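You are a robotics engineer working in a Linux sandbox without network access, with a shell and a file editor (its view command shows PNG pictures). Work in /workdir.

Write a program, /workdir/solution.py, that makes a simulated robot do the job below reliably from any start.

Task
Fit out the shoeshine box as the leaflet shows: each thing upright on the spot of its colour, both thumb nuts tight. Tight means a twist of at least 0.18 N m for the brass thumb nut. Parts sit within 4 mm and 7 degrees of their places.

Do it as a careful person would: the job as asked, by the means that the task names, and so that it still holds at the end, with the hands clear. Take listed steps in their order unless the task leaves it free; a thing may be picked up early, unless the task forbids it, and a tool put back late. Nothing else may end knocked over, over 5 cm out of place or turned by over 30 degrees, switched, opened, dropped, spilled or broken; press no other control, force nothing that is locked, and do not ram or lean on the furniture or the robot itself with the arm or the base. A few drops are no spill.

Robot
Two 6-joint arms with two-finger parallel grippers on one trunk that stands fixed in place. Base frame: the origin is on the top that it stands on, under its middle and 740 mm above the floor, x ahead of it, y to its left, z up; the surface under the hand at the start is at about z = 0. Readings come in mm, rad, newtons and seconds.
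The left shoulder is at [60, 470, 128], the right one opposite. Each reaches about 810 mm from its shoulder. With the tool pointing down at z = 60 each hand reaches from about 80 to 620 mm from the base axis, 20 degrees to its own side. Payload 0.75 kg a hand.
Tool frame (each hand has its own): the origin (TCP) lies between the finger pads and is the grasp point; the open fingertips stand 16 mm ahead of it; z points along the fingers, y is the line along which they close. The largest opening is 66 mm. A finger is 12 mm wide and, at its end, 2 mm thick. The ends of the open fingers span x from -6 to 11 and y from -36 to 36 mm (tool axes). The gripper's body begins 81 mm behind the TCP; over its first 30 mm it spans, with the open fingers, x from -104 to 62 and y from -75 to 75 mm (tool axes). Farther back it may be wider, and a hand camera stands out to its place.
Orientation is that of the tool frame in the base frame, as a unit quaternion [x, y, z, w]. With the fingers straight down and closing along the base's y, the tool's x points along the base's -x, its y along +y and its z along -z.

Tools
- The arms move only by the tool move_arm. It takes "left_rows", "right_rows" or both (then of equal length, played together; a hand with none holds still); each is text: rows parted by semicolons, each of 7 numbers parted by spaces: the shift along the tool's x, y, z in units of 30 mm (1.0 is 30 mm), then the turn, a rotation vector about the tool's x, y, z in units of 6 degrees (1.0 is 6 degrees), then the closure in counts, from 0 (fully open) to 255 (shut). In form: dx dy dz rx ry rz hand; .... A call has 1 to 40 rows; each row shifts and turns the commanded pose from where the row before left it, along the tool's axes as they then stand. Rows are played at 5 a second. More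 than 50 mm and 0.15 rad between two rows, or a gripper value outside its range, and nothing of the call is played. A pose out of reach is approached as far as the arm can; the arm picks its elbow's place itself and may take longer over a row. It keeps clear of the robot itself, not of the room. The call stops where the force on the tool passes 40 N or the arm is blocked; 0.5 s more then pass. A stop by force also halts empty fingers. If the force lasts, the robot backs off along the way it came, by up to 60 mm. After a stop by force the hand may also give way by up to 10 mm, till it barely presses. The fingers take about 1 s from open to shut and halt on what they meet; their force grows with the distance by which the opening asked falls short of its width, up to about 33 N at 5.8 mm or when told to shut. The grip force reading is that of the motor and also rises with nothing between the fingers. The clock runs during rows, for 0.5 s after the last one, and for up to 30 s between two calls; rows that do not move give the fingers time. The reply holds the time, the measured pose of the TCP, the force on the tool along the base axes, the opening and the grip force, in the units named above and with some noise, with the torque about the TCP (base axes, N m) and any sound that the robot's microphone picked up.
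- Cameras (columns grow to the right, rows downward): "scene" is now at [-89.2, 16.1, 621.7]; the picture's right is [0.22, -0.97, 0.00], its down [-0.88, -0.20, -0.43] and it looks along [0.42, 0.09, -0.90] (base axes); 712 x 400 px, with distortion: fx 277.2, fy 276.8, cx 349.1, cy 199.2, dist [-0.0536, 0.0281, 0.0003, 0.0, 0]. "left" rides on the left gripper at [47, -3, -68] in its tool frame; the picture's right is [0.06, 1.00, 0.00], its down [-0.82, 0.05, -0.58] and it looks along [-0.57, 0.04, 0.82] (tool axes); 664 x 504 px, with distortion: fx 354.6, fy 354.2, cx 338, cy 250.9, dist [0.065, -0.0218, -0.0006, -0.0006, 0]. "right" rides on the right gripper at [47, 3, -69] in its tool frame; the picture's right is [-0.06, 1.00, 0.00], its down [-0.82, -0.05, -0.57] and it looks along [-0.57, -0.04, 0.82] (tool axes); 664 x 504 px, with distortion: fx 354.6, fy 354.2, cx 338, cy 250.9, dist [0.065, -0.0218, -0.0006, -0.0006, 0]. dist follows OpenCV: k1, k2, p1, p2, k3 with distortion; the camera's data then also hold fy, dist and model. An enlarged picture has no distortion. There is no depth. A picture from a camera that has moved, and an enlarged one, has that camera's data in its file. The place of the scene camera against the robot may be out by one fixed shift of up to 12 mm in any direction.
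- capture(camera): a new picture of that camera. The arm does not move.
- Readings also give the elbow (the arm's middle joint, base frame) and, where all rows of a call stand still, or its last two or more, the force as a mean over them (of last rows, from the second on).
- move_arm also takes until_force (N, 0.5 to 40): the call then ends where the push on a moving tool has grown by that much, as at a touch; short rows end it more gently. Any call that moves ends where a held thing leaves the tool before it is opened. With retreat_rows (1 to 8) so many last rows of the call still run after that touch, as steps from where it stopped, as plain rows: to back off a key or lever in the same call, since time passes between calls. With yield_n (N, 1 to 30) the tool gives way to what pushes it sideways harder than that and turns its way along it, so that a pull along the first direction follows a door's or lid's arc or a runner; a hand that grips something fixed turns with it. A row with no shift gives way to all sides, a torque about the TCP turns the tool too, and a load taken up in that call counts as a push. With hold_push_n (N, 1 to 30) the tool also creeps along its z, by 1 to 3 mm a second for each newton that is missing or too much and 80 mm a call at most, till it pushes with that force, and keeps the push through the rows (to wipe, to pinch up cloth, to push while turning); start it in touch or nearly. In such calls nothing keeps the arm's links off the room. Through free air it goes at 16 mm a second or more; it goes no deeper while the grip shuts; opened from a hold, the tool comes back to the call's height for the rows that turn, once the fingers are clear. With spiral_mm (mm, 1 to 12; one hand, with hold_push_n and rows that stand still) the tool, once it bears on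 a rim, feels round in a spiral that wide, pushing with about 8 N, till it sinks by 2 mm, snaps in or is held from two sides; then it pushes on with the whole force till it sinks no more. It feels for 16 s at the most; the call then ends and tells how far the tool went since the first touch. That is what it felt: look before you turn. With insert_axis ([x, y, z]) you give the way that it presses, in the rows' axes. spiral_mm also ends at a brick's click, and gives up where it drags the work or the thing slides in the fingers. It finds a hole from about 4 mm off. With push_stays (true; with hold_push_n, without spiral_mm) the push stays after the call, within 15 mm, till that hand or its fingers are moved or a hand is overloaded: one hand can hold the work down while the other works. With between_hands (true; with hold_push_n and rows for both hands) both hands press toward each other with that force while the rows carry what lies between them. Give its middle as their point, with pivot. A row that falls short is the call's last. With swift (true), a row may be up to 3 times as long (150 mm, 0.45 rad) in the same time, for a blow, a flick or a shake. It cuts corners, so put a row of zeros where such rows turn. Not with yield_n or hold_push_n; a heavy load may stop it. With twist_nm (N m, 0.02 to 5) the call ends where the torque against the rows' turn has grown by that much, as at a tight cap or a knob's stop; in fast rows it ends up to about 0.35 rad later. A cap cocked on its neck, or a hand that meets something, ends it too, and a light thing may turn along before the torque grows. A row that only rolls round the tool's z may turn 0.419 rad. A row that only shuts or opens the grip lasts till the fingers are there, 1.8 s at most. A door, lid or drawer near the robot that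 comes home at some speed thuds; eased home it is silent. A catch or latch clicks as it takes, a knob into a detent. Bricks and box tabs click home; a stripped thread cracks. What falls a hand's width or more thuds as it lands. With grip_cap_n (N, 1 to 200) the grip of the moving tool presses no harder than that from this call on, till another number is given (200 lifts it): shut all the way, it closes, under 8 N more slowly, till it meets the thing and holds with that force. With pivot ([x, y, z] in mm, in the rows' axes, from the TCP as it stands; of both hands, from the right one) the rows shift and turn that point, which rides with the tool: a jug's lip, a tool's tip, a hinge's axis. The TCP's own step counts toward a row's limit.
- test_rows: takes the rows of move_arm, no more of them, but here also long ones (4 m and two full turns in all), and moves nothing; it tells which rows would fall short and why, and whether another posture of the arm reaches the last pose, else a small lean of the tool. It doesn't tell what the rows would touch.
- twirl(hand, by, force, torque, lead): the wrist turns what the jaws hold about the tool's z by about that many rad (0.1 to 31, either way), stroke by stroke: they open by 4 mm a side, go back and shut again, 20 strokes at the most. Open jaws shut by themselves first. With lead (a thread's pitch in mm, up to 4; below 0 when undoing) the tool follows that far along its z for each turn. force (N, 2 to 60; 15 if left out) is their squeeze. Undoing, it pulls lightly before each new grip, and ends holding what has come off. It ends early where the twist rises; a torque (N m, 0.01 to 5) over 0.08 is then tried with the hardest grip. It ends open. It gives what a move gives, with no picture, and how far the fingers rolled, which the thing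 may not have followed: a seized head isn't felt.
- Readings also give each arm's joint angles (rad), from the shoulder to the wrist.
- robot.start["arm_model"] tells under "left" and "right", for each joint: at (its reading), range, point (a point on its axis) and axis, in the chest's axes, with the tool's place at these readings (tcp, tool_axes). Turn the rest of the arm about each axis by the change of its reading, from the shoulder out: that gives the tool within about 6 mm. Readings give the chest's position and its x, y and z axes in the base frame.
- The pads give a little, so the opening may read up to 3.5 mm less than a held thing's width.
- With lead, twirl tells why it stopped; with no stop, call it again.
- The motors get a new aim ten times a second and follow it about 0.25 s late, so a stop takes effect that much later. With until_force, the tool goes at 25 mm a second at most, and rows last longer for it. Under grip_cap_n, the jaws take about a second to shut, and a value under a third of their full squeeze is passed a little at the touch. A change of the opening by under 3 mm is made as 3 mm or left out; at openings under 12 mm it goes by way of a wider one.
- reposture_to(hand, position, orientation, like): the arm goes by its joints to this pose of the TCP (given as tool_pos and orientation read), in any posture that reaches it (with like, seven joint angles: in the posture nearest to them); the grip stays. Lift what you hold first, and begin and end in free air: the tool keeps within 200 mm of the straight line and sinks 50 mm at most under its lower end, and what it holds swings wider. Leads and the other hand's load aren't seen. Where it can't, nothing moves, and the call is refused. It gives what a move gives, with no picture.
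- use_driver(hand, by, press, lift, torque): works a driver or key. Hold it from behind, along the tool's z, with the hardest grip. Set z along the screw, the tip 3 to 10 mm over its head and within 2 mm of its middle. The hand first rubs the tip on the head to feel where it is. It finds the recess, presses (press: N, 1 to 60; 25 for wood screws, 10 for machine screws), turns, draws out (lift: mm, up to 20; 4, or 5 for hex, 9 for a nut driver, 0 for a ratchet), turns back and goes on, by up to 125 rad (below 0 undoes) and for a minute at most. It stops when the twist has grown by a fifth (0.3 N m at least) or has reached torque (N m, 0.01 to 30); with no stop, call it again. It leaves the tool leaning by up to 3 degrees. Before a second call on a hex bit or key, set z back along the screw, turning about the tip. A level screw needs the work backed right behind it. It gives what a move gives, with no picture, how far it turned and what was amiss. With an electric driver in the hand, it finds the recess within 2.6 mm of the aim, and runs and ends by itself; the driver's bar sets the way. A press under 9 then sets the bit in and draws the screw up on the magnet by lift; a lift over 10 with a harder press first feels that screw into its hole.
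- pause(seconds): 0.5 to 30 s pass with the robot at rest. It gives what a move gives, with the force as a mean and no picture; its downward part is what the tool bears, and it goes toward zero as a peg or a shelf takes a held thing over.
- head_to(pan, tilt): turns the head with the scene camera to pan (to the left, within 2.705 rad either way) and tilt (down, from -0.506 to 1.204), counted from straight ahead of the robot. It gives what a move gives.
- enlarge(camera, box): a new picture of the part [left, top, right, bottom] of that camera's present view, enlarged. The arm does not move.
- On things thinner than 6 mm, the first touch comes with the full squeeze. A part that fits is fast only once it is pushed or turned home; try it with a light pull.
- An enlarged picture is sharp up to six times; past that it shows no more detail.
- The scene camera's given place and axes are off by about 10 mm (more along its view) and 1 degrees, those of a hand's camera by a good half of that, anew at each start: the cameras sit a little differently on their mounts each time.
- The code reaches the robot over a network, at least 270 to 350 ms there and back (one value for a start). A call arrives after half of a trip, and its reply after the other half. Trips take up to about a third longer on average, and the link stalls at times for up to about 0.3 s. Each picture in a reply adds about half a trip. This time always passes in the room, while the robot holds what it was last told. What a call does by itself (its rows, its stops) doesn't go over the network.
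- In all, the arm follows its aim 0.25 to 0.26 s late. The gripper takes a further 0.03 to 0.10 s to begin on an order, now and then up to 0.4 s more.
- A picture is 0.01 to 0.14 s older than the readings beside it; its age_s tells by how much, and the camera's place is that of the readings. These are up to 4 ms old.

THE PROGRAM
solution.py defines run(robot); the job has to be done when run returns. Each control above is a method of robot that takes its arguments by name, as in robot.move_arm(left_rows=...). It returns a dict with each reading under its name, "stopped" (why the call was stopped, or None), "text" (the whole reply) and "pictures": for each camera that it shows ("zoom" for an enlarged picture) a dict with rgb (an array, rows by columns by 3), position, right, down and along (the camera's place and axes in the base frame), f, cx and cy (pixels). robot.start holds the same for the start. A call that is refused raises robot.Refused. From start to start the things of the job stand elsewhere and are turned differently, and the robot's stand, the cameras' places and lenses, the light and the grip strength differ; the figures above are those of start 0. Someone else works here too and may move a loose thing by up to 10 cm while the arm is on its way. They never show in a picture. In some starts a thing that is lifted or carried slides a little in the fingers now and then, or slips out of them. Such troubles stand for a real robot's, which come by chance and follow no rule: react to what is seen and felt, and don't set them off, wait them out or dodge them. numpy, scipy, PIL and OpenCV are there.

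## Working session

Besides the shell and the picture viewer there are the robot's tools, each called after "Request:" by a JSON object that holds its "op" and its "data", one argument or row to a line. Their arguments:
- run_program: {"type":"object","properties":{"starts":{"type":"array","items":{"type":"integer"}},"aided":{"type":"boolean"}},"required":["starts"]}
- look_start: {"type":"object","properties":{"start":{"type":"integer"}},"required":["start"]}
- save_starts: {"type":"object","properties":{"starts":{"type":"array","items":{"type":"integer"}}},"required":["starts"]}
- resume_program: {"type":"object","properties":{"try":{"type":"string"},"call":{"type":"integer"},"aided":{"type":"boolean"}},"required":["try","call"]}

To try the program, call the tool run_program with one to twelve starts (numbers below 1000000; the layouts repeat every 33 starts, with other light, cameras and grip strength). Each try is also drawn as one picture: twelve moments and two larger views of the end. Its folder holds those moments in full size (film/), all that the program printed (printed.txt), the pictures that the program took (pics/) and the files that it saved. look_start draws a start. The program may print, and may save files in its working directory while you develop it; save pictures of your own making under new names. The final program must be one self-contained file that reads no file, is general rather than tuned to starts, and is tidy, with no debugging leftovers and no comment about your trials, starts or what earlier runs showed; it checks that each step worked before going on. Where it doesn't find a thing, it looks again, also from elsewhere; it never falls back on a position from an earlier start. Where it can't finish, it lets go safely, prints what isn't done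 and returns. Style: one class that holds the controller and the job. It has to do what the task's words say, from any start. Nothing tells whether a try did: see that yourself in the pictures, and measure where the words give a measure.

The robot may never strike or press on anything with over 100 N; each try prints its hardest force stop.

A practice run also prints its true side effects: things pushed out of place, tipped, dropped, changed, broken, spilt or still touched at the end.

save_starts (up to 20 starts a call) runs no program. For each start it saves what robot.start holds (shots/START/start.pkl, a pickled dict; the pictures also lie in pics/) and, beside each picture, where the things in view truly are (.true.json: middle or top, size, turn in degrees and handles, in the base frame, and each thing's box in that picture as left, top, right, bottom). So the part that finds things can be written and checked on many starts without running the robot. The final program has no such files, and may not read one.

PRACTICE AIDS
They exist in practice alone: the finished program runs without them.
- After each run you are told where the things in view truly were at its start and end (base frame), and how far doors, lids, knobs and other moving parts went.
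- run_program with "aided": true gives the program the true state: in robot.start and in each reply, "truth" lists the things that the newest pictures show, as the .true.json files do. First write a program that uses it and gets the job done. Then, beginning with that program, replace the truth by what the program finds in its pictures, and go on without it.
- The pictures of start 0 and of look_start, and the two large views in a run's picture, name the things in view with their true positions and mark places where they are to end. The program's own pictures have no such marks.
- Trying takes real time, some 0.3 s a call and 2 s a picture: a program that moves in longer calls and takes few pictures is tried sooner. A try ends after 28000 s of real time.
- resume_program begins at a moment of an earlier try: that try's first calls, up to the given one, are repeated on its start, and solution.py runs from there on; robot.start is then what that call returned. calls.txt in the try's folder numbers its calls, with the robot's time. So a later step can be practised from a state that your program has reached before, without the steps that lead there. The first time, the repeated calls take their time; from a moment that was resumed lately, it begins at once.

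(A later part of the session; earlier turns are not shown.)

```bash
cd /workdir; cat src/p2_vision.py
```

```text
# ---------------------------------------------------------------------------- fitting edges

def camera_pose(picture):
    pose = shift(*picture["position"])
    left, _, right = np.linalg.svd(np.c_[picture["right"], picture["down"], picture["along"]])
    pose[:3, :3] = left @ right
    return pose


def make_view(camera, picture):
    """A picture without distortion, with its camera's data."""
    rgb = np.asarray(picture["rgb"])
    focal = np.array([picture["f"], picture.get("fy", picture["f"])])
    centre = np.array([picture["cx"], picture["cy"]])
    valid = np.ones(rgb.shape[:2], np.uint8)
    if "dist" in picture:
        lens = np.array([[focal[0], 0, centre[0]], [0, focal[1], centre[1]], [0, 0, 1]])
        grid = cv2.initUndistortRectifyMap(lens, np.asarray(picture["dist"], float), None, lens,
                                           rgb.shape[1::-1], cv2.CV_32FC1)
        rgb = cv2.remap(rgb, *grid, cv2.INTER_CUBIC, borderMode=cv2.BORDER_REPLICATE)
        valid = cv2.remap(valid, *grid, cv2.INTER_NEAREST)
    return SimpleNamespace(
        camera=camera, pose=camera_pose(picture), focal=focal, centre=centre, rgb=rgb, slopes={},
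        image=cv2.GaussianBlur(rgb.astype(np.float32) / 20, (0, 0), 0.7),
        valid=cv2.erode(valid, np.ones((9, 9)), borderValue=0))


def project(view, points):
    return points[..., :2] / np.maximum(points[..., 2:], 1.0) * view.focal + view.centre


def sample(image, pixels):
    """The image at a two-dimensional array of pixel places; 0 outside."""
    return cv2.remap(image, np.clip(pixels, -9, 9999).astype(np.float32), None, cv2.INTER_LINEAR)


def cast(view, bodies, pixels):
    """Depth, colour, slant and plane of the nearest solid's face behind each pixel."""
    rays = np.c_[(pixels - view.centre) / view.focal, np.ones(len(pixels))]
    units = rays / np.linalg.norm(rays, axis=1, keepdims=True)
    depth, face, plane = np.full(len(rays), 1e6), np.zeros((len(rays), 3)), np.ones((len(rays), 4))
    colour = np.tile(np.array(COLOURS["table"], float), (len(rays), 1))
    for pose, solids in bodies:
        eye = inverse(pose)[:3, 3]
        for body in solids:
            middle = apply(pose, body.middle)
            index = np.nonzero(middle @ middle - (units @ middle) ** 2 < body.radius ** 2 + 0.1)[0]
            if not len(index):
                continue
            slope = rays[index] @ (pose[:3, :3] @ body.planes[:, :3].T) + 1e-12
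            meet = -(body.planes[:, :3] @ eye + body.planes[:, 3]) / slope
            entry = np.where(slope < 0, meet, -1e9)
            near = entry.max(1)
            hit = (near < np.where(slope > 0, meet, 1e9).min(1)) & (near > 1) & (near < depth[index])
            index, met = index[hit], entry[hit].argmax(1)
            depth[index], colour[index] = near[hit], body.colour
            face[index] = body.faces[met] @ pose[:3, :3].T
            plane[index] = body.planes[met] @ inverse(pose)
    return depth, colour, face, plane


def edge_points(solids, eye, spacing):
    """Points along the solids' edges as seen from eye, and the edges' directions there."""
    points, tangents = [], []
    for body in solids:
        lines = list(body.lines)
        if body.cone:
            (x, y, r0, z0), (_, _, r1, z1) = body.cone
            radius = r0 + (r1 - r0) * (eye[2] - z0) / (z1 - z0)
            spread = math.acos(np.clip(radius / (math.hypot(eye[0] - x, eye[1] - y) + 1e-6), -1, 1))
            for a in math.atan2(eye[1] - y, eye[0] - x) + np.array([-spread, spread]):
                out = np.array([math.cos(a), math.sin(a), 0])
                lines.append(((x, y, z0) + r0 * out, (x, y, z1) + r1 * out))
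        for start, end in lines:
            length = np.linalg.norm(end - start)
            n = max(2, int(length / spacing))
            points.append(start + np.outer((np.arange(n) + 0.5) / n, end - start))
            tangents.append(np.tile((end - start) / length, (n, 1)))
        for x, y, radius, z in body.rings:
            a = np.linspace(0, 2 * np.pi, max(16, int(2 * np.pi * radius / spacing)), False)
            points.append(np.c_[x + radius * np.cos(a), y + radius * np.sin(a), 0 * a + z])
            tangents.append(np.c_[-np.sin(a), np.cos(a), 0 * a])
    return np.vstack(points), np.vstack(tangents)


def visible_edges(view, pose, solids, others):
    """The edge points that the camera should see, with their normals and changes of colour."""
    eye = inverse(pose)[:3, 3]
    points, tangents = edge_points(solids, eye, min(6 * np.linalg.norm(eye) / view.focal[0], 6))
    seen = apply(pose, points)
    pixels = project(view, seen)
    along = project(view, seen + 0.1 * tangents @ pose[:3, :3].T) - pixels
    length = np.linalg.norm(along, axis=1)
    size = np.maximum(seen[:, 2], 1) / view.focal[0]
    keep = (seen[:, 2] > 15) & (length * size > 0.025) & (sample(view.valid, pixels[None])[0] > 0)
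    points, pixels, size, seen = points[keep], pixels[keep], size[keep], seen[keep]
    normals = along[keep, ::-1] * (-1, 1) / length[keep, None]
    close = np.maximum(0.45, 0.12 / size)
    across = np.array([-close - 1.4, -close, close, close + 1.4])[..., None] * normals
    depth, colour, face, plane = [part.reshape(4, len(points), *part.shape[1:]) for part in cast(
        view, [(pose, solids)] + others, (pixels + across).reshape(-1, 2))]
    flush = np.abs((plane[..., :3] * seen).sum(2) + plane[..., 3]) < 0.05
    depth = np.where(flush, 0, depth - seen[:, 2])

    def same(i, j):
        return ((np.abs(colour[i] - colour[j]).sum(1) < 1)
                & (np.linalg.norm(face[i] - face[j], axis=1) < 0.5)
                & (np.abs(depth[i] - depth[j]) < 3 + 15 * size))

    keep = ((np.minimum(depth[1], depth[2]) > -5 - 3 * size)
            & (np.maximum(depth[1], depth[2]) > -1 - 2 * size)
            & ~same(1, 2) & same(0, 1) & same(2, 3))
    before, after = colour[0, keep], colour[3, keep]
    changes = np.array([1.25 * after + 20 - 0.8 * before, 0.8 * after - 1.25 * before - 20])
    return SimpleNamespace(points=points[keep], normals=normals[keep], size=size[keep],
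                           changes=changes / np.linalg.norm(changes, axis=2, keepdims=True),
                           weight=np.where(np.linalg.norm(after - before, axis=1) > 30, 1, 0.35))


def edge_strength(slope, changes):
    """0 to 1: how well a colour slope across an edge agrees with it, whichever side is lit."""
    steep = np.linalg.norm(slope, axis=-1) + 1e-6
    agree = np.maximum((slope * changes[0]).sum(-1), (slope * changes[1]).sum(-1)) / steep
    return np.clip(0.1 + agree, 0, 1) * steep ** 2 / (steep ** 2 + 0.05)


def match_edges(view, pixels, edges, spread):
    """For each edge point, how far along its normal the picture has an edge, and how good."""
    reach = int(2 * spread + 1)
    line = pixels[:, None] + np.arange(-reach - 2, reach + 3)[:, None] * edges.normals[:, None]
    along = edges.normals[:, None, ::-1] * (-1, 1)
    profile = sum(sample(view.image, line + step * along) for step in (-1.5, 0, 1.5)) / 3
    slope = (profile[:, 2:] - profile[:, :-2]) / 2
    steep = np.linalg.norm(slope, axis=2)
    before, here, after = steep[:, :-2], steep[:, 1:-1], steep[:, 2:]
    bend = np.minimum(before - 2 * here + after, -1e-6)
    offset = np.arange(-reach, reach + 1) + np.clip((before - after) / (2 * bend), -0.5, 0.5)
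    good = edge_strength(slope[:, 1:-1], edges.changes[:, :, None]) * (here >= before) * (here > after)
    best = (good * np.exp(-0.5 * (offset / spread) ** 2)).argmax(1)
    rows = np.arange(len(best))
    return offset[rows, best], good[rows, best]


def edge_jacobian(view, pose, edges):
    """How each edge point moves along its normal, in pixels, when the thing shifts and turns."""
    seen = apply(pose, edges.points)
    flat = edges.normals * view.focal / seen[:, 2:]
    push = np.c_[flat, -(flat * seen[:, :2]).sum(1) / seen[:, 2]] @ pose[:3, :3]
    return np.c_[push, np.cross(edges.points, push)]


def blurred_slopes(view, blur):
    if blur not in view.slopes:
        soft = cv2.GaussianBlur(view.image, (0, 0), blur) * (blur / 2)
        view.slopes[blur] = [cv2.Sobel(soft, cv2.CV_32F, *axis, ksize=1) / 2
                             for axis in ((1, 0), (0, 1))]
    return view.slopes[blur]


def importance(jacobian, edges, known):
    """Each edge point's part in a score: more for the few that alone tell of some motion."""
    spread = np.linalg.inv((jacobian.T * edges.weight) @ jacobian + 4 * known)
    leverage = edges.weight * ((jacobian @ spread) * jacobian).sum(1)
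    return (leverage / leverage.sum() + edges.weight / edges.weight.sum()) / 2


def search(view, pose, edges, prior):
    """The move within the prior that best lays the edges on the picture, from coarse to fine."""
    jacobian = edge_jacobian(view, pose, edges)
    spread = math.sqrt(((jacobian @ prior) * jacobian).sum(1).mean())
    if spread < 1.5:
        return np.zeros(6)
    random = np.random.default_rng(0)
    known, stiff = np.linalg.inv(prior), jacobian.T @ jacobian / len(jacobian)
    some = np.searchsorted(importance(jacobian, edges, known).cumsum(), (np.arange(150) + 0.5) / 150)
    some, weight = np.unique(some, return_counts=True)
    normals, weight = edges.normals[some], weight / 150
    moves = random.multivariate_normal(np.zeros(6), 2 * prior, 1500)
    for blur in [b for b in (12, 8, 5, 3.5, 2.5) if b < 0.6 * spread] + [2, 1.5]:
        turned = edges.points[some] @ Rotation.from_rotvec(moves[:, 3:]).as_matrix().swapaxes(1, 2)
        pixels = project(view, apply(pose, turned + moves[:, None, :3]))
        slope = sum(sample(image, pixels) * normals[:, [axis]]
                    for axis, image in enumerate(blurred_slopes(view, blur)))
        score = (edge_strength(slope / 2, edges.changes[:, some]) @ weight
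                 - 0.003 * ((moves @ known) * moves).sum(1))
        best = moves[np.argsort(-score)[:30]]
        jitter = np.linalg.inv(known + 3 * stiff / blur ** 2)
        moves = np.vstack([best, best.repeat(20, 0)
                           + random.multivariate_normal(np.zeros(6), jitter, 600, "ignore")])
    return moves[0]


def track(view, pose, solids, prior, others):
    """Fits a thing near pose. others(move) gives the bodies around it, in the camera's frame.

    Gives its move, the covariance of that and the share of its edges that were found;
    or None if too little of it is in view.
    """
    move, known = np.zeros(6), np.linalg.inv(prior)
    for stage, spread in enumerate((0, 2.5, 2, 1.5, 1.2, 1)):
        if stage in (0, 1, 4):
            edges = visible_edges(view, pose @ twist(move), solids, others(move))
            if edges.weight.sum() < 10:
                return None
        if not spread:
            move = search(view, pose, edges, prior)
            continue
        now = pose @ twist(move)
        miss, good = match_edges(view, project(view, apply(now, edges.points)), edges, spread)
        jacobian, step = edge_jacobian(view, now, edges), np.zeros(6)
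        noise = np.hypot(0.4, 0.12 / edges.size)
        trust = np.clip(1.5 * good - 0.25, 0, 1) * edges.weight / noise ** 2 / max(1, len(good) / 60)
        for _ in range(4):
            weight = trust / (1 + ((miss - jacobian @ step) / (1.4 * spread * noise)) ** 2)
            information = (jacobian.T * weight) @ jacobian + known
            step = np.linalg.solve(information, (jacobian.T * weight) @ miss - known @ move)
        move = move + step
    edges.found = (good > 0.2) & (np.abs(miss - jacobian @ step) < 2.5 * noise)
    return SimpleNamespace(move=move, covariance=np.linalg.inv(information), edges=edges,
                           share=edges.found @ importance(jacobian, edges, known),
                           surprise=math.sqrt(move @ known @ move))


# ---------------------------------------------------------------------------- finding colours

def tints(view, table):
    """Each pixel's tint against that of the table, which most of these pixels show."""
    logs, size = np.log(view.image * 20 + 6), np.array(view.rgb.shape[1::-1])

    def terms(pixels):
        u, v = np.moveaxis(pixels / size - 0.5, -1, 0)
        return np.stack([u ** 0, u, v, u * u, u * v, v * v], -1)

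    values, basis = sample(logs, table[None])[0], terms(table)
    light = np.outer(np.eye(6)[0], np.median(values, 0))
    for _ in range(6):
        weighted = basis.T / (1 + (np.linalg.norm(values - basis @ light, axis=1) / 0.12) ** 4)
        light = np.linalg.solve(weighted @ basis + np.diag([0] + [0.3] * 5), weighted @ values)
    red, green, blue = np.moveaxis(logs - terms(np.indices(size).T) @ light, -1, 0)
    return np.dstack([red - green, blue - green, (red + green + blue) / 3]).astype(np.float32)


def likeness(tint, colour):
    """0 to 1: how well tints agree with a colour, which gloss may have made paler."""
    hue, lightness = np.array(TINTS[colour][:2]), TINTS[colour][2:]
    fullness = np.clip(tint[..., :2] @ hue / (hue @ hue), 0.65, 1.25)
    miss = np.linalg.norm(tint[..., :2] - fullness[..., None] * hue, axis=-1)
    beyond = tint[..., 2] - np.clip(tint[..., 2], *lightness)
    return np.exp(-0.5 * ((miss / (0.03 + 0.1 * np.linalg.norm(hue))) ** 2 + (beyond / 0.1) ** 2))


def best_places(marks, symmetry, shows, taken):
    """The poses, best first and with their scores, at which marks fall on their colours.

    shows(colour, z) and taken are maps of the table, as fine as every second cell of a height map.
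    """
    cell = 2 * MAP_CELL
    yaws = np.arange(1 if symmetry > 2 else 120 // symmetry) * np.pi / 60
    scores = np.zeros((len(yaws), *taken.shape), np.float32)
    for colour, inside, outside in marks:
        for points, weight in ((inside, 1.0), (outside, -0.6)):
            for x, y, z in points:
                layer = (shows(colour, round(z)) - 2 * taken * (weight > 0)) * weight
                layer = (layer / len(points) / len(marks)).astype(np.float32)
                for score, place in zip(scores, complex(x, y) * np.exp(1j * yaws) / cell):
                    score += np.roll(layer, (-round(place.imag), -round(place.real)), (0, 1))
    places = []
    while len(places) < 5 and scores.max() > 0.3:
        k, row, column = np.unravel_index(scores.argmax(), scores.shape)
        places.append((scores.max(), shift(*MAP_CORNER + cell * np.array([column, row]))
                       @ turn(z=yaws[k])))
        alike = np.cos((yaws - yaws[k]) * symmetry) > 0.5
        scores[alike, max(0, row - 7):row + 8, max(0, column - 7):column + 8] = 0
    return places
```

```bash
cd /workdir; cat src/p4_control.py
```

```text
# ---------------------------------------------------------------------------- the job

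ROW_UNITS = np.array([30, 30, 30] + [math.radians(6)] * 3)
ARM_DOUBT = np.array([0.03] * 6 + [0.008] * 4 + [3] * 3 + [0.01] * 3 + [5] * 3 + [0.012] * 3)
FIRM = (0.1, 0.1, 0.1, 0.001, 0.001, 0.001)
IN_SLOT = (1, 0.5, 0.1, 0.01, 0.002, 0.006)
NUDGED = (5, 5, 0, 0, 0, 0.03)
CREEP = (0.3, 0.2, 0.3, 0.003, 0.02, 0.003)
SLID = ((2.5, 0.5, 2.5, 0.01, 0.08, 0.01), (7, 1, 7, 0.03, 0.2, 0.03))
SLANT = 0.45  # The long divider comes in turned by this much, to pass the posts.
PITCH, STROKE, TIGHT, WRIST_FRICTION = 1.25, 5.4, 0.18, 0.08


class Trouble(Exception):
    """A step did not go as planned."""


class ShoeshineJob:
    """Controls both arms and works through the leaflet."""

    def __init__(self, robot):
        self.robot = robot
        start = robot.start
        sizes = dict(jitter=6, scene=6, left=22, right=22)
        names = list(KINDS) + [hand + " fingers" for hand in HANDS]
        sizes.update(dict.fromkeys(names, 6))
        ends = np.cumsum(list(sizes.values()))
        self.slot = {name: np.arange(end - sizes[name], end) for name, end in zip(sizes, ends)}
        self.state, self.doubt = np.zeros(ends[-1]), np.zeros((ends[-1], ends[-1]))
        self.things, self.arms, self.done = {}, {}, []
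        self.missing, self.failures = set(PLAINEST_FIRST), Counter()
        self.edges, self.overview = np.array([640, 560]), None
        self.forget("scene", (10, 10, 14, 0.015, 0.015, 0.015))
        for name in PLAINEST_FIRST:
            self.note(name, None, np.eye(4), FIRM)
        for name, seat in IN_HOLDER.items():
            self.note(name, "holder", seat, IN_SLOT)
        for hand in HANDS:
            tool = self.read_pose(start, hand)
            self.arms[hand] = SimpleNamespace(
                shoulder=np.add(start["arm_model"][hand]["point"][1], start["chest position"]),
                mount=inverse(tool) @ camera_pose(start["pictures"][hand]),
                aim=tool, goal=tool, bias=np.zeros(6), closure=0, in_step=True,
                joints=None, opening=None, held=None, origin=None)
            self.forget(hand, ARM_DOUBT)
            self.note(hand + " fingers", hand, np.eye(4), FIRM)
        self.read(start)

    # ------------------------------------------------------------------------ what is where

    def forget(self, name, spread):
        slot = self.slot[name]
        self.state[slot] = self.doubt[slot] = self.doubt[:, slot] = 0
        self.doubt[slot, slot] = np.square(spread)

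    def loosen(self, name, spread):
        """Allows for an unseen shift and turn; for a held thing, along and about the pads."""
        slot = self.slot[name]
        moves = np.eye(len(slot)) * spread
        if name in KINDS and self.things[name].parent in HANDS:
            pads = inverse(self.things[name].pose) @ PADS
            moves = np.array([untwist(pads @ twist(1e-3 * move) @ inverse(pads)) * 1e3
                              for move in moves])
        self.doubt[np.ix_(slot, slot)] += moves.T @ moves

    def note(self, name, parent, pose, spread):
        """Notes a thing's pose in a hand, in the box or, with no parent, on the table."""
        self.things[name] = SimpleNamespace(parent=parent, pose=pose)
        self.forget(name, spread)

    def hand_over(self, name, parent, spread):
        """Notes that a thing now rides with another parent, from where it is."""
        self.note(name, parent, inverse(self.where(parent)) @ self.where(name), spread)

    def where(self, name, state=None):
        """The true pose of a thing or a tool."""
        state = self.state if state is None else state
        if name is None:
            return np.eye(4)
        if name in HANDS:
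            return self.frames(name, self.arms[name].joints, state)[2]
        thing = self.things[name]
        return self.where(thing.parent, state) @ thing.pose @ twist(state[self.slot[name]])

    def solids(self, name):
        if name in KINDS:
            return KINDS[name].solids
        return finger_solids(round(self.arms[self.things[name].parent].opening, 1))

    def riders(self, name):
        """The things that stand in the holder or the box, with their poses there."""
        return {other: thing.pose @ twist(self.state[self.slot[other]])
                for other, thing in self.things.items()
                if thing.parent == name and other not in self.missing}

    def frames(self, hand, joints, state=None):
        """The true frames of an arm's links when its joints read so."""
        errors = (self.state if state is None else state)[self.slot[hand]]
        base = shift(*self.arms[hand].shoulder) @ twist(errors[10:16])
        return [base @ link for link in links((0, 0, 0), joints + joint_errors(errors, joints))]

    def solve(self, hand, tool):
        """The joint readings at which the tool truly has this pose; None if out of reach."""
        errors = self.state[self.slot[hand]]
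        base = shift(*self.arms[hand].shoulder) @ twist(errors[10:16])
        true = joints_for(np.zeros(3), inverse(base) @ tool)
        joints = true - joint_errors(errors, true - errors[:6])
        return joints if (joints > LOWEST).all() and (joints < HIGHEST).all() else None

    def bodies(self, without=(), state=None):
        """All known things and the robot, as (pose, solids)."""
        gone = self.missing | set(without) & set(HANDS)
        bodies = [(self.where(name, state), self.solids(name)) for name, thing in self.things.items()
                  if name not in without and not gone & {name, thing.parent}]
        for hand, arm in self.arms.items():
            bodies.append((shift(*arm.shoulder[:2]), ARM_BASE))
            if hand not in without:
                bodies += zip(self.frames(hand, arm.joints, state), (LINK, LINK, HAND_BODY))
        return bodies + [(np.eye(4), POLE)]

    # ------------------------------------------------------------------------ looking

    def snap(self, camera, around=None):
        """A new view; with around, one that is enlarged on these points."""
        if around is None:
            reply = self.robot.capture(camera=camera)
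        else:
            wide = self.overview
            pixels = project(wide, apply(inverse(self.eye(wide)), around))
            size = np.array(wide.rgb.shape[1::-1])
            half = np.clip((np.ptp(pixels, axis=0) / size).max() * 0.55, 0.09, 0.49) * size
            middle = np.clip((pixels.min(0) + pixels.max(0)) / 2, half, size - half - 1)
            box = np.r_[middle - half, middle + half].round().astype(int).tolist()
            reply = self.robot.enlarge(camera=camera, box=box)
        view = make_view(camera, next(iter(reply["pictures"].values())))
        self.forget("jitter", (0.1, 0.1, 0.1, 0.0004, 0.0004, 0.0004))
        if camera in HANDS:
            arm = self.arms[camera]
            arm.joints = joints_for(arm.shoulder, view.pose @ inverse(arm.mount))
            self.loosen(camera, 0.004 * ARM_DOUBT)
        return view

    def eye(self, view, state=None):
        """The true pose of the camera that took the latest view."""
        state = self.state if state is None else state
        errors = state[self.slot[view.camera]][-6:] + state[self.slot["jitter"]]
        if view.camera in HANDS:
            return self.where(view.camera, state) @ self.arms[view.camera].mount @ twist(errors)
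        return view.pose @ twist(errors)

    def seen(self, view, name):
        """A thing's pose before a camera, and how that changes with each number of the state."""
        pose = inverse(self.eye(view)) @ self.where(name)
        chain = {"jitter", view.camera, name, self.things[name].parent} - {None}
        slope = np.zeros((6, len(self.state)))
        for index in np.concatenate([self.slot[link] for link in chain]):
            state = self.state.copy()
            state[index] += 1e-5
            slope[:, index] = untwist(inverse(self.eye(view, state) @ pose)
                                      @ self.where(name, state)) / 1e-5
        return pose, slope

    def fit(self, view, name):
        """Fits a thing's edges in a view, without taking the result in."""
        def others(move):
            state = self.state + gain @ move
            back = inverse(self.eye(view, state))
            return [(back @ pose, solids) for pose, solids in self.bodies([name, *riders], state)]

        riders = self.riders(name) if name == "holder" else {}
        solids = self.solids(name) + [moved(body, pose) for rider, pose in riders.items()
                                      for body in self.solids(rider)]
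        pose, slope = self.seen(view, name)
        prior = slope @ self.doubt @ slope.T
        gain = self.doubt @ slope.T @ np.linalg.inv(prior)
        fit = track(view, pose, solids, prior, others)
        if fit:
            fit.change, fit.gained = gain @ fit.move, gain @ (prior - fit.covariance) @ gain.T
            fit.merit = fit.share - 0.1 * max(0, fit.surprise - 3.5)
        return fit

    def measure(self, view, name, *spreads):
        """Takes in what a view tells of a thing: True if seen, False if missed, None if hidden.

        spreads tell how far it may have shifted unnoticed; that is believed if it fits better.
        """
        before, best = self.doubt, None
        for spread in (0, *spreads):
            self.doubt = before.copy()
            self.loosen(name, spread)
            fit = self.fit(view, name)
            if fit is None and best is None:
                break
            if fit and (best is None or fit.merit > best.merit + 0.07):
                best, best.doubt = fit, self.doubt
            if best.merit > 0.9:
                break
        self.doubt = before
        if best is None or best.merit < 0.6:
            return best and False
        self.state += best.change
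        self.doubt = (best.doubt - (best.gained + best.gained.T) / 2
                      + np.diag((0.02 * best.change) ** 2))
        return True

    def outline(self, *names):
        return np.vstack([apply(self.where(name), body.corners)
                          for name in names for body in self.solids(name)])

    def zoom(self, *names):
        return self.snap("scene", self.outline(*names))

    # ------------------------------------------------------------------------ finding

    def backdrop(self, view):
        """A view's tints, and for each pixel the depth of what is known to be there."""
        back = inverse(self.eye(view))
        bodies = [(back @ pose, solids) for pose, solids in self.bodies()]
        size = view.rgb.shape[1::-1]
        coarse = np.indices(np.add(size, 2) // 3).T * 3 + 1
        depth = cast(view, bodies, coarse.reshape(-1, 2))[0].reshape(coarse.shape[:2])
        depth = depth.astype(np.float32).repeat(3, 0).repeat(3, 1)[:size[1], :size[0]] * view.valid
        table = list(product(range(0, 700, 12), range(-540, 580, 12), [0]))
        table = project(view, apply(back, table))
        return tints(view, table[sample(depth, table[None])[0] > 9e5]), depth

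    def find_edges(self, view):
        """Sees where the table ends against the bluer wall, ahead and on the left."""
        tint, depth = self.backdrop(view)
        for axis, out, along in ((0, range(580, 860, 4), range(-540, 540, 10)),
                                 (1, range(500, 800, 4), range(150, 640, 5))):
            points = [[(a, b, 0) if axis == 0 else (b, a, 0) for b in along] for a in out]
            pixels = project(view, apply(inverse(self.eye(view)), points))
            blue = np.clip(sample(tint, pixels) @ (-1, 1, 0), 0, 0.1)
            free = sample(depth, pixels) > 9e5
            steps = ((blue[6:] - blue[:-6]) * free[6:] * free[:-6]).sum(1)
            if steps.max() > 0.5:
                self.edges[axis] = out[steps.argmax() + 3]

    def candidates(self, view, name):
        """The free places on the table at which a view shows the colours of a missing thing."""
        tint, depth = self.backdrop(view)
        back = inverse(self.eye(view))
        taken = height_maps(self.bodies(HANDS), self.edges + 60)[0][::2, ::2] > 3
        grid = MAP_CORNER + 2 * MAP_CELL * np.indices(taken.shape[::-1]).T
        taken |= (grid < TABLE_CORNER).any(2) | (grid > self.edges + 60).any(2)

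        @lru_cache(maxsize=None)
        def shows(colour, z):
            seen = apply(back, np.dstack([grid, np.full(taken.shape, z)]))
            pixels = project(view, seen)
            behind = sample(depth, pixels)
            trust = (behind > seen[..., 2] - 5) * (seen[..., 2] > 20) * np.where(behind > 9e5, 1, 0.5)
            return 0.25 + trust * (likeness(sample(tint, pixels), colour) - 0.25)

        riders = self.riders(name)
        marks = [(colour, apply(pose, inside), apply(pose, np.reshape(outside, (-1, 3))))
                 for member, pose in {name: np.eye(4), **riders}.items()
                 for colour, inside, outside in KINDS[member].marks]
        return best_places(marks, 1 if riders else len(KINDS[name].turns), shows, taken)

    def suppose(self, view, name, pose):
        """Notes a thing near a pose: known across the camera's ray, and so only as well as that."""
        rough = not KINDS[name].round
        self.missing.discard(name)
        self.note(name, None, pose, (300, 300, 0.1, 0.002, 0.002, 0.001 + 0.04 * rough))
        seen, slope = self.seen(view, name)
        across = np.c_[np.eye(2), -seen[:2, 3] / seen[2, 3]] @ seen[:3, :3] @ slope[:3]
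        link = across @ self.doubt
        self.doubt = self.doubt - link.T @ np.linalg.solve(
            link @ across.T + (3.5 + 1.5 * rough) ** 2 * np.eye(2), link)

    def find(self, view, name):
        """Searches a view for a missing thing: by its colours first, then by its edges."""
        if self.things[name].parent == "box" and self.measure(view, name, SLID[0]):
            self.missing.discard(name)
            return
        state, doubt, best = self.state, self.doubt, None
        places = self.candidates(view, name)
        for score, pose in places:
            if best and score < places[0][0] - 0.15:
                break
            self.state, self.doubt = state.copy(), doubt.copy()
            self.suppose(view, name, pose)
            close = self.zoom(name) if view.camera == "scene" else view
            fit = self.fit(close, name)
            if fit and fit.merit > max(0.6, 1.25 - score) and (not best or fit.merit + score > best[0]):
                best = fit.merit + score, pose, close
        self.state, self.doubt = state, doubt
        self.missing.add(name)
        if best:
            self.suppose(view, name, best[1])
            self.measure(best[2], name)

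    def look_for_missing(self, view):
        for _ in range(2):
            count = len(self.missing)
            for name in sorted(self.missing, key=[*PLAINEST_FIRST, *IN_HOLDER].index):
                self.find(view, name)
            if len(self.missing) == count:
                break

    def take_stock(self):
        """Checks from the head that all on the table still stands there, and finds what doesn't."""
        view = self.overview = self.snap("scene")
        for name in PLAINEST_FIRST:
            if name not in self.missing and self.things[name].parent is None:
                fit = self.fit(view, name)
                if fit and fit.merit < 0.6 and self.measure(self.zoom(name), name, NUDGED) is False:
                    self.missing.add(name)
        self.look_for_missing(view)

    # ------------------------------------------------------------------------ moving

    @staticmethod
    def read_pose(reply, hand):
        pose = shift(*reply[hand + "_tool_pos"])
        pose[:3, :3] = Rotation.from_quat(reply[hand + "_orientation"]).as_matrix()
        return pose

    def read(self, reply):
        self.reply = reply
        for hand, arm in self.arms.items():
            arm.joints = joints_for(arm.shoulder, self.read_pose(reply, hand))
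            arm.opening = reply[hand + "_opening"]

    def resync(self, hand):
        """After a stop, or a row that fell short, the robot aims at about where the tool is."""
        arm = self.arms[hand]
        arm.aim = arm.goal = self.read_pose(self.reply, hand)
        arm.bias, arm.in_step = np.zeros(6), False

    def fall_in(self, hand):
        """Tells the robot its aim outright, since rows only add to whatever aim it has."""
        arm = self.arms[hand]
        with suppress(self.robot.Refused):
            self.read(self.robot.reposture_to(
                hand=hand, position=arm.aim[:3, 3].tolist(), like=self.reply[hand + "_joint angles"],
                orientation=Rotation.from_matrix(arm.aim[:3, :3]).as_quat().tolist()))
            arm.in_step = not self.reply["stopped"]

    def send(self, hand, aims, **options):
        """Plays these aims as rows; False if the robot stopped on the way."""
        arm, rows = self.arms[hand], []
        for aim in aims:
            way = untwist(inverse(arm.aim) @ aim)
            rolls = np.abs(way / ROW_UNITS)[:5].max() < 2e-4
            count = int(max(np.linalg.norm(way[:3]) / 45,
                            np.linalg.norm(way[3:]) / (0.41 if rolls else 0.14))) + 1
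            for left in range(count, 0, -1):
                row = (untwist(inverse(arm.aim) @ aim) / left / ROW_UNITS).round(4)
                row[:5] *= not rolls
                arm.aim = arm.aim @ twist(row * ROW_UNITS)
                rows.append(" ".join(f"{value:.4f}" for value in row) + f" {arm.closure}")
        for first in range(0, len(rows), 40):
            self.read(self.robot.move_arm(**{hand + "_rows": ";".join(rows[first:first + 40])},
                                          **options))
            if self.reply["stopped"] or "out of reach" in self.reply["text"]:
                self.resync(hand)
                return False
        return True

    def play(self, hand, path):
        """Moves through these joint readings, aiming beside them by the arm's present bias."""
        arm = self.arms[hand]
        goals = [links(arm.shoulder, joints)[2] for joints in path + path[-1:]]
        arm.goal = goals[-1]
        return self.send(hand, [shift(*goal[:3, 3]) @ twist(arm.bias) @ shift(*-goal[:3, 3]) @ goal
                                for goal in goals])

    def go(self, hand, path):
        if not self.play(hand, path):
            raise Trouble(f"the {hand} hand fell short: {self.reply['stopped'] or 'out of reach'}")

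    def correct(self, hand, gain=1.0, height=True):
        """Adds to the bias what sag and friction have kept the tool short of its last goal."""
        arm = self.arms[hand]
        now = links(arm.shoulder, arm.joints)[2]
        miss = np.r_[arm.goal[:3, 3] - now[:3, 3], 0.8 * untwist(arm.goal @ inverse(now))[3:]]
        miss[2] *= 0.8 * height
        limit = np.array([7, 7, 14, 0.035, 0.035, 0.035])
        arm.bias = np.clip(arm.bias + gain * miss, -limit, limit)

    def reach(self, hand, tool):
        joints = self.solve(hand, tool)
        if joints is None:
            raise Trouble(f"the {hand} arm cannot reach")
        return joints

    def line(self, hand, start, end, pace):
        """The joint readings along a straight line between two tool poses."""
        way = untwist(inverse(start) @ end)
        count = int(max(np.linalg.norm(way[:3]), 250 * np.linalg.norm(way[3:])) / pace) + 1
        return [self.reach(hand, slerp(start, end, (k + 1) / count)) for k in range(count)]

    def glide(self, hand, tool, pace=10.0):
        self.go(hand, self.line(hand, self.where(hand), tool, pace))

    def error(self, hand, tool):
        """How far the fingertips, or the thing they hold, are beside and above their place."""
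        held = self.arms[hand].held
        now = self.where(hand)
        points = (apply(inverse(now) @ self.where(held), KINDS[held].skin) if held
                  else apply(FINGERTIP, [(0, -25, 0), (0, 25, 0)]))
        miss = apply(now, points) - apply(tool, points)
        return np.hypot(miss[:, 0], miss[:, 1]).max(), miss[:, 2].mean()

    def lead(self, hand, tool):
        """How far above a pose the last goal lay."""
        arm = self.arms[hand]
        return self.error(hand, tool)[1] + arm.goal[2, 3] - links(arm.shoulder, arm.joints)[2][2, 3]

    def circling(self, hand, tool, height, sway=1.0, pace=0.3):
        """A path down onto a pose in small circles, which undo friction in joints and contacts."""
        waist, count = turn(z=self.arms[hand].joints[0]), max(12, int(height / pace))
        path = []
        for k in range(1, count + 1):
            size, left = sway * min(1, k / 3, (count - k) / 7), count - k
            aside = apply(waist, (1.6 * size * math.sin(1.3 * left),
                                  2.6 * size * math.sin(0.95 * left), height * left / count))
            path.append(self.reach(hand, shift(*tool[:3, 3] + aside)
                                   @ turn(z=0.012 * size * math.sin(0.7 * left))
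                                   @ shift(*-tool[:3, 3]) @ tool))
        return path

    def shuffle(self, hand, tool, sway=1.0, pace=0.3):
        self.go(hand, self.circling(hand, tool, self.lead(hand, tool), sway, pace))

    def align(self, hand, tool, beside):
        """Comes down onto a pose, better aimed each time, until the tool rests there."""
        for attempt in range(6):
            self.correct(hand, 1 if attempt < 2 else 0.6)
            way = self.line(hand, self.where(hand), shift(z=8) @ tool, 10)
            self.go(hand, way + self.circling(hand, tool, 8, pace=0.65))
            miss = self.error(hand, tool)
            if miss[0] < beside * (1 + attempt / 5) and abs(miss[1]) < 2.5:
                break
        self.correct(hand, 0.5)

    def lower(self, hand, tool, steer=0.5, slack=0.8):
        """Goes straight down to a pose in short moves; False if something holds the tool up."""
        height, stalled = self.error(hand, tool)[1], 0
        asked = min(height, self.lead(hand, tool))
        while height > slack:
            force = self.reply[hand + "_contact_force"][2]
            if force > 20 or stalled > (3 if height < 1.8 else 8 if force > 9 else 16):
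                return height < 1.8
            self.correct(hand, steer, height=False)
            step = max(1.5, min(0.6 * height, 5 if stalled else 12)) + (height - asked > 1.5)
            start, asked = shift(z=asked) @ tool, asked - step
            if not self.play(hand, self.line(hand, start, shift(z=asked) @ tool, 4)):
                return False
            sunk, height = height - self.error(hand, tool)[1], self.error(hand, tool)[1]
            stalled = stalled + step - sunk if sunk < 0.3 * step else 0
        return True

    def spin(self, hand, angle, pace=0.4, **options):
        """Turns the last joint alone by this angle; False if the turn was stopped."""
        arm, count = self.arms[hand], math.ceil(abs(angle) / pace)
        arm.goal = arm.goal @ turn(z=angle)
        return self.send(hand, [arm.aim @ turn(z=angle * (k + 1) / count) for k in range(count)],
                         **options)

    def set_opening(self, hand, opening, wait=True):
        arm = self.arms[hand]
        arm.closure = int(np.interp(opening, *CLOSURES))
        if wait:
            self.send(hand, [arm.aim] * 2)
```

```bash
cd /workdir; cat src/p5_plan.py
```

```text
    # ------------------------------------------------------------------------ planning

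    def ground(self, hand, *without):
        return height_maps(self.bodies((hand, *without)), self.edges)

    def room(self, hand, joints, ground, opening, load=None, floor=1):
        """The margin that arm, hand and load keep from everything at these joints."""
        upper, fore, tool = self.frames(hand, joints)
        points = [apply(upper, UPPER_ARM_BACK), apply(fore, FOREARM_UNDERSIDE),
                  apply(tool, hand_skin(round(opening)))]
        if load is not None:
            points.append(apply(tool, load))
        return clearance(ground, np.vstack(points), floor)

    def raised(self, hand, joints, height):
        """A path that lifts the tool straight up and, at the end of its reach, from the shoulder."""
        tool, path = self.frames(hand, joints)[2], [joints]
        count = math.ceil(height / 20)
        for k in range(1, count + 1):
            step = self.solve(hand, shift(z=height * k / count) @ tool)
            if step is None or np.abs(step - path[-1]).max() > 0.2:
                step = path[-1] - (0, height / count / 520, 0, 0, 0, 0)
            path.append(step)
        return path

    @staticmethod
    def sweep(start, end):
        count = int(np.linalg.norm((end - start) * LEVERS) / 32) + 1
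        return [start + (end - start) * (k + 1) / count for k in range(count)]

    def route(self, hand, goal, opening, margin):
        """A clear path of joint readings: up, across, if need be drawn in, and down to the goal."""
        arm = self.arms[hand]
        ground, load = self.ground(hand), None
        if arm.held:
            load = apply(inverse(self.where(hand)) @ self.where(arm.held), KINDS[arm.held].skin)

        def clear(path, least):
            return all(self.room(hand, joints, ground, opening, load, 2 * least - 8) >= least
                       for joints in path)

        def climbs(joints):
            least = min(self.room(hand, joints, ground, opening, load), 4)
            paths = [self.raised(hand, joints, height) for height in (0, 30, 60, 100, 140, 190, 250)]
            return [path for path in paths if clear(path[-1:], margin) and clear(path[1:], least)]

        pairs = sorted(product(climbs(arm.joints), climbs(goal)),
                       key=lambda pair: len(pair[0]) + len(pair[1]))
        for drawn, (up, down) in product((0, 0.3, 0.6), pairs):
            inward = np.array([0, -drawn, drawn, 0, 0, 0])
            corners = [up[-1]] + [up[-1] + inward, down[-1] + inward] * (drawn > 0) + [down[-1]]
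            across = [joints for start, end in zip(corners, corners[1:])
                      for joints in self.sweep(start, np.clip(end, LOWEST, HIGHEST))]
            if clear(across[len(across) // 2:][:1], margin) and clear(across, margin):
                return up[1:] + up[-1:] + across + down[::-1]
        return None

    def way_to(self, hand, tool, margins=(40, 26, 14, 8)):
        """The path to a pose that keeps the widest of these margins; None if there is none."""
        arm, goal = self.arms[hand], self.solve(hand, tool)
        opening = max(arm.opening, np.interp(-arm.closure, np.negative(CLOSURES[1]), CLOSURES[0]))
        paths = (self.route(hand, goal, opening, margin) for margin in margins if goal is not None)
        return next(filter(None, paths), None)

    def follow(self, hand, path):
        """Takes the hand along a path; if it is held up there, back the way it came."""
        arm = self.arms[hand]
        if path is None:
            raise Trouble(f"the {hand} hand has no clear way")
        if not arm.in_step:
            self.fall_in(hand)
        arm.bias = np.zeros(6)
        if not self.play(hand, path):
            reached = np.linalg.norm((path - arm.joints) * LEVERS, axis=1).argmin()
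            self.play(hand, path[reached::-1])
            raise Trouble(f"the {hand} arm was held up on its way")

    def travel(self, hand, tool, margins=(40, 26, 14, 8)):
        self.follow(hand, self.way_to(hand, tool, margins))

    def facing(self, hand, place, yaw=0.0, lean=0.0):
        """The tool's turn, fingers down, leaning toward a heading counted from the shoulder's."""
        x, y = np.subtract(place[:2], self.arms[hand].shoulder[:2])
        return turn(z=math.atan2(y, x) + yaw) @ turn(y=np.pi - lean)

    def viewpoint(self, hand, place, facing, distance, ground, margin=14):
        """The nearest clear tool pose, so turned, that has this place in the hand's picture."""
        sight = self.arms[hand].mount @ turn(x=0.15)
        for back in range(distance, distance + 160, 20):
            tool = shift(*place) @ facing @ shift(*-apply(sight, (0, 0, back)))
            joints = self.solve(hand, tool)
            if joints is not None and self.room(hand, joints, ground, 66) >= margin:
                return tool
        return None

    def park(self, hand):
        side = np.sign(self.arms[hand].shoulder[1])
        place = self.arms[hand].shoulder + (250, -20 * side, 160)
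        tool = shift(*place) @ self.facing(hand, place)
        if np.linalg.norm(self.where(hand)[:3, 3] - place) > 40:
            self.travel(hand, tool)

    def strain(self, hand, tool, ground, opening, rise):
        """How awkward a tool pose is that has to be reached from rise above it."""
        low = self.solve(hand, tool)
        high = None if low is None else self.solve(hand, shift(z=rise) @ tool)
        room = 0 if high is None else self.room(hand, low, ground, opening)
        if not room or not self.room(hand, high, ground, opening):
            return np.inf
        cramped = max(0, 175 - math.dist(tool[:2, 3], self.arms[hand].shoulder[:2]),
                      115 - math.hypot(*tool[:2, 3]))
        play = min(np.min([low, high] - LOWEST), np.min(HIGHEST - [low, high]))
        return (9 / room ** 2 + (cramped / 8) ** 2 + 0.015 / play ** 2
                + 10 * max(0, 0.9 - min(low[2], high[2])) ** 2
                + 1.5 * (np.pi - tilt_of(tool)) ** 2 + 0.03 * low[5] ** 2 + 0.3 * low[3] ** 2)

    def strains(self, hand, name, pose, grasp, ground, seating):
        """The strain with which a grasp serves a thing at a pose, for each turn that is alike."""
        sort = KINDS[name]
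        opening = sort.width + (7 if seating else 12)
        rise = sort.gates[0] + 20 if seating else max(sort.top - sort.tip + 24, 36)
        return [self.strain(hand, pose @ spin @ grasp, ground, opening, rise) for spin in sort.turns]

    def vacant(self, name, parent, seats):
        """Those of these seats in the box or the holder that no thing of this sort has taken."""
        taken = [pose[:3, 3] for other, pose in self.riders(parent).items()
                 if other != name and (parent == "holder" or KINDS[other] is KINDS[name])]
        return [(parent, seat) for seat in seats
                if all(np.linalg.norm(seat[:3, 3] - place) > 15 for place in taken)]

    def home(self, name):
        """The thing's seat. Of two, the right one is filled first, by way of the left if need be."""
        seats = self.vacant(name, "box", KINDS[name].seats)
        if self.on_stud(name):
            return min(seats, key=lambda place: np.linalg.norm(place[1] - self.in_box(name)))
        first = max if KINDS[name] is NUT else min
        return first(seats, key=lambda place: (self.where("box") @ place[1])[1, 3])

    def on_stud(self, name):
        return KINDS[name] is NUT and self.things[name].parent == "box"

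    def stops(self, name):
        """Where a thing may be set down in between: a slot, or table room that both arms reach."""
        sort = KINDS[name]
        if name in IN_HOLDER:
            return (self.vacant(name, "holder", IN_HOLDER.values())
                    + self.vacant(name, "box", sort.seats))
        maps, spots = height_maps(self.bodies((name, *HANDS)), self.edges), []
        for x, y, yaw in product(range(110, 480, 20), range(-300, 320, 20),
                                 (0,) if sort.round else (0, 0.8, 1.6, 2.4)):
            pose = shift(x, y) @ turn(z=yaw)
            room = clearance(maps, apply(pose, sort.skin), -1)
            if room >= 14:
                spots.append((math.hypot(x - 60, 470 + abs(y)) - 6 * room, pose))
        chosen = []
        for _, pose in sorted(spots, key=lambda spot: spot[0]):
            if all(np.linalg.norm(pose[:2, 3] - other[:2, 3]) > 50 for other in chosen):
                chosen.append(pose)
        return [(None, pose) for pose in chosen[:6]]

    def plan(self, name):
        """Chooses hand and grasp for a thing, and whether it goes to its seat or to a stop first."""
        sort, home = KINDS[name], self.home(name)
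        ground = height_maps(self.bodies((name, *HANDS)), self.edges)
        ways = list(product(HANDS, range(len(sort.grasps))))
        leans = np.array([np.pi - tilt_of(sort.grasps[k]) for _, k in ways])
        levers = np.array([sort.grasps[k][0, 3] * (not sort.round) for _, k in ways])
        extra = (levers / 90) ** 2 + [1.5 * self.failures[name, hand, k] for hand, k in ways]

        def survey(pose, seating):
            return np.array([self.strains(hand, name, pose, sort.grasps[k], ground, seating)
                             for hand, k in ways])

        takes = survey(self.where(name), False)
        puts = (survey(self.where("box") @ home[1], True).min(1) + extra
                + 30 * leans * (sort is NUT) + (levers / 80) ** 6)
        costs, stops = takes.min(1) + puts, []
        detours = np.full(len(ways), np.inf)
        for parent, seat in self.stops(name) if costs.min() > 2.5 and not self.on_stud(name) else ():
            there = survey(self.where(parent) @ seat, parent == "box").min(1)
            stops.append((parent, seat, (there + puts).min()))
            detours = np.minimum(detours, takes.min(1) + there + extra + stops[-1][2] + 1)
        direct = costs.min() <= detours.min()
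        costs = costs if direct else detours
        hand, k = ways[costs.argmin()]
        return SimpleNamespace(
            name=name, hand=hand, way=k, direct=direct, places=[(*home, 0)] if direct else stops,
            cost=costs.min(), grasp=sort.turns[takes[costs.argmin()].argmin()] @ sort.grasps[k])
```

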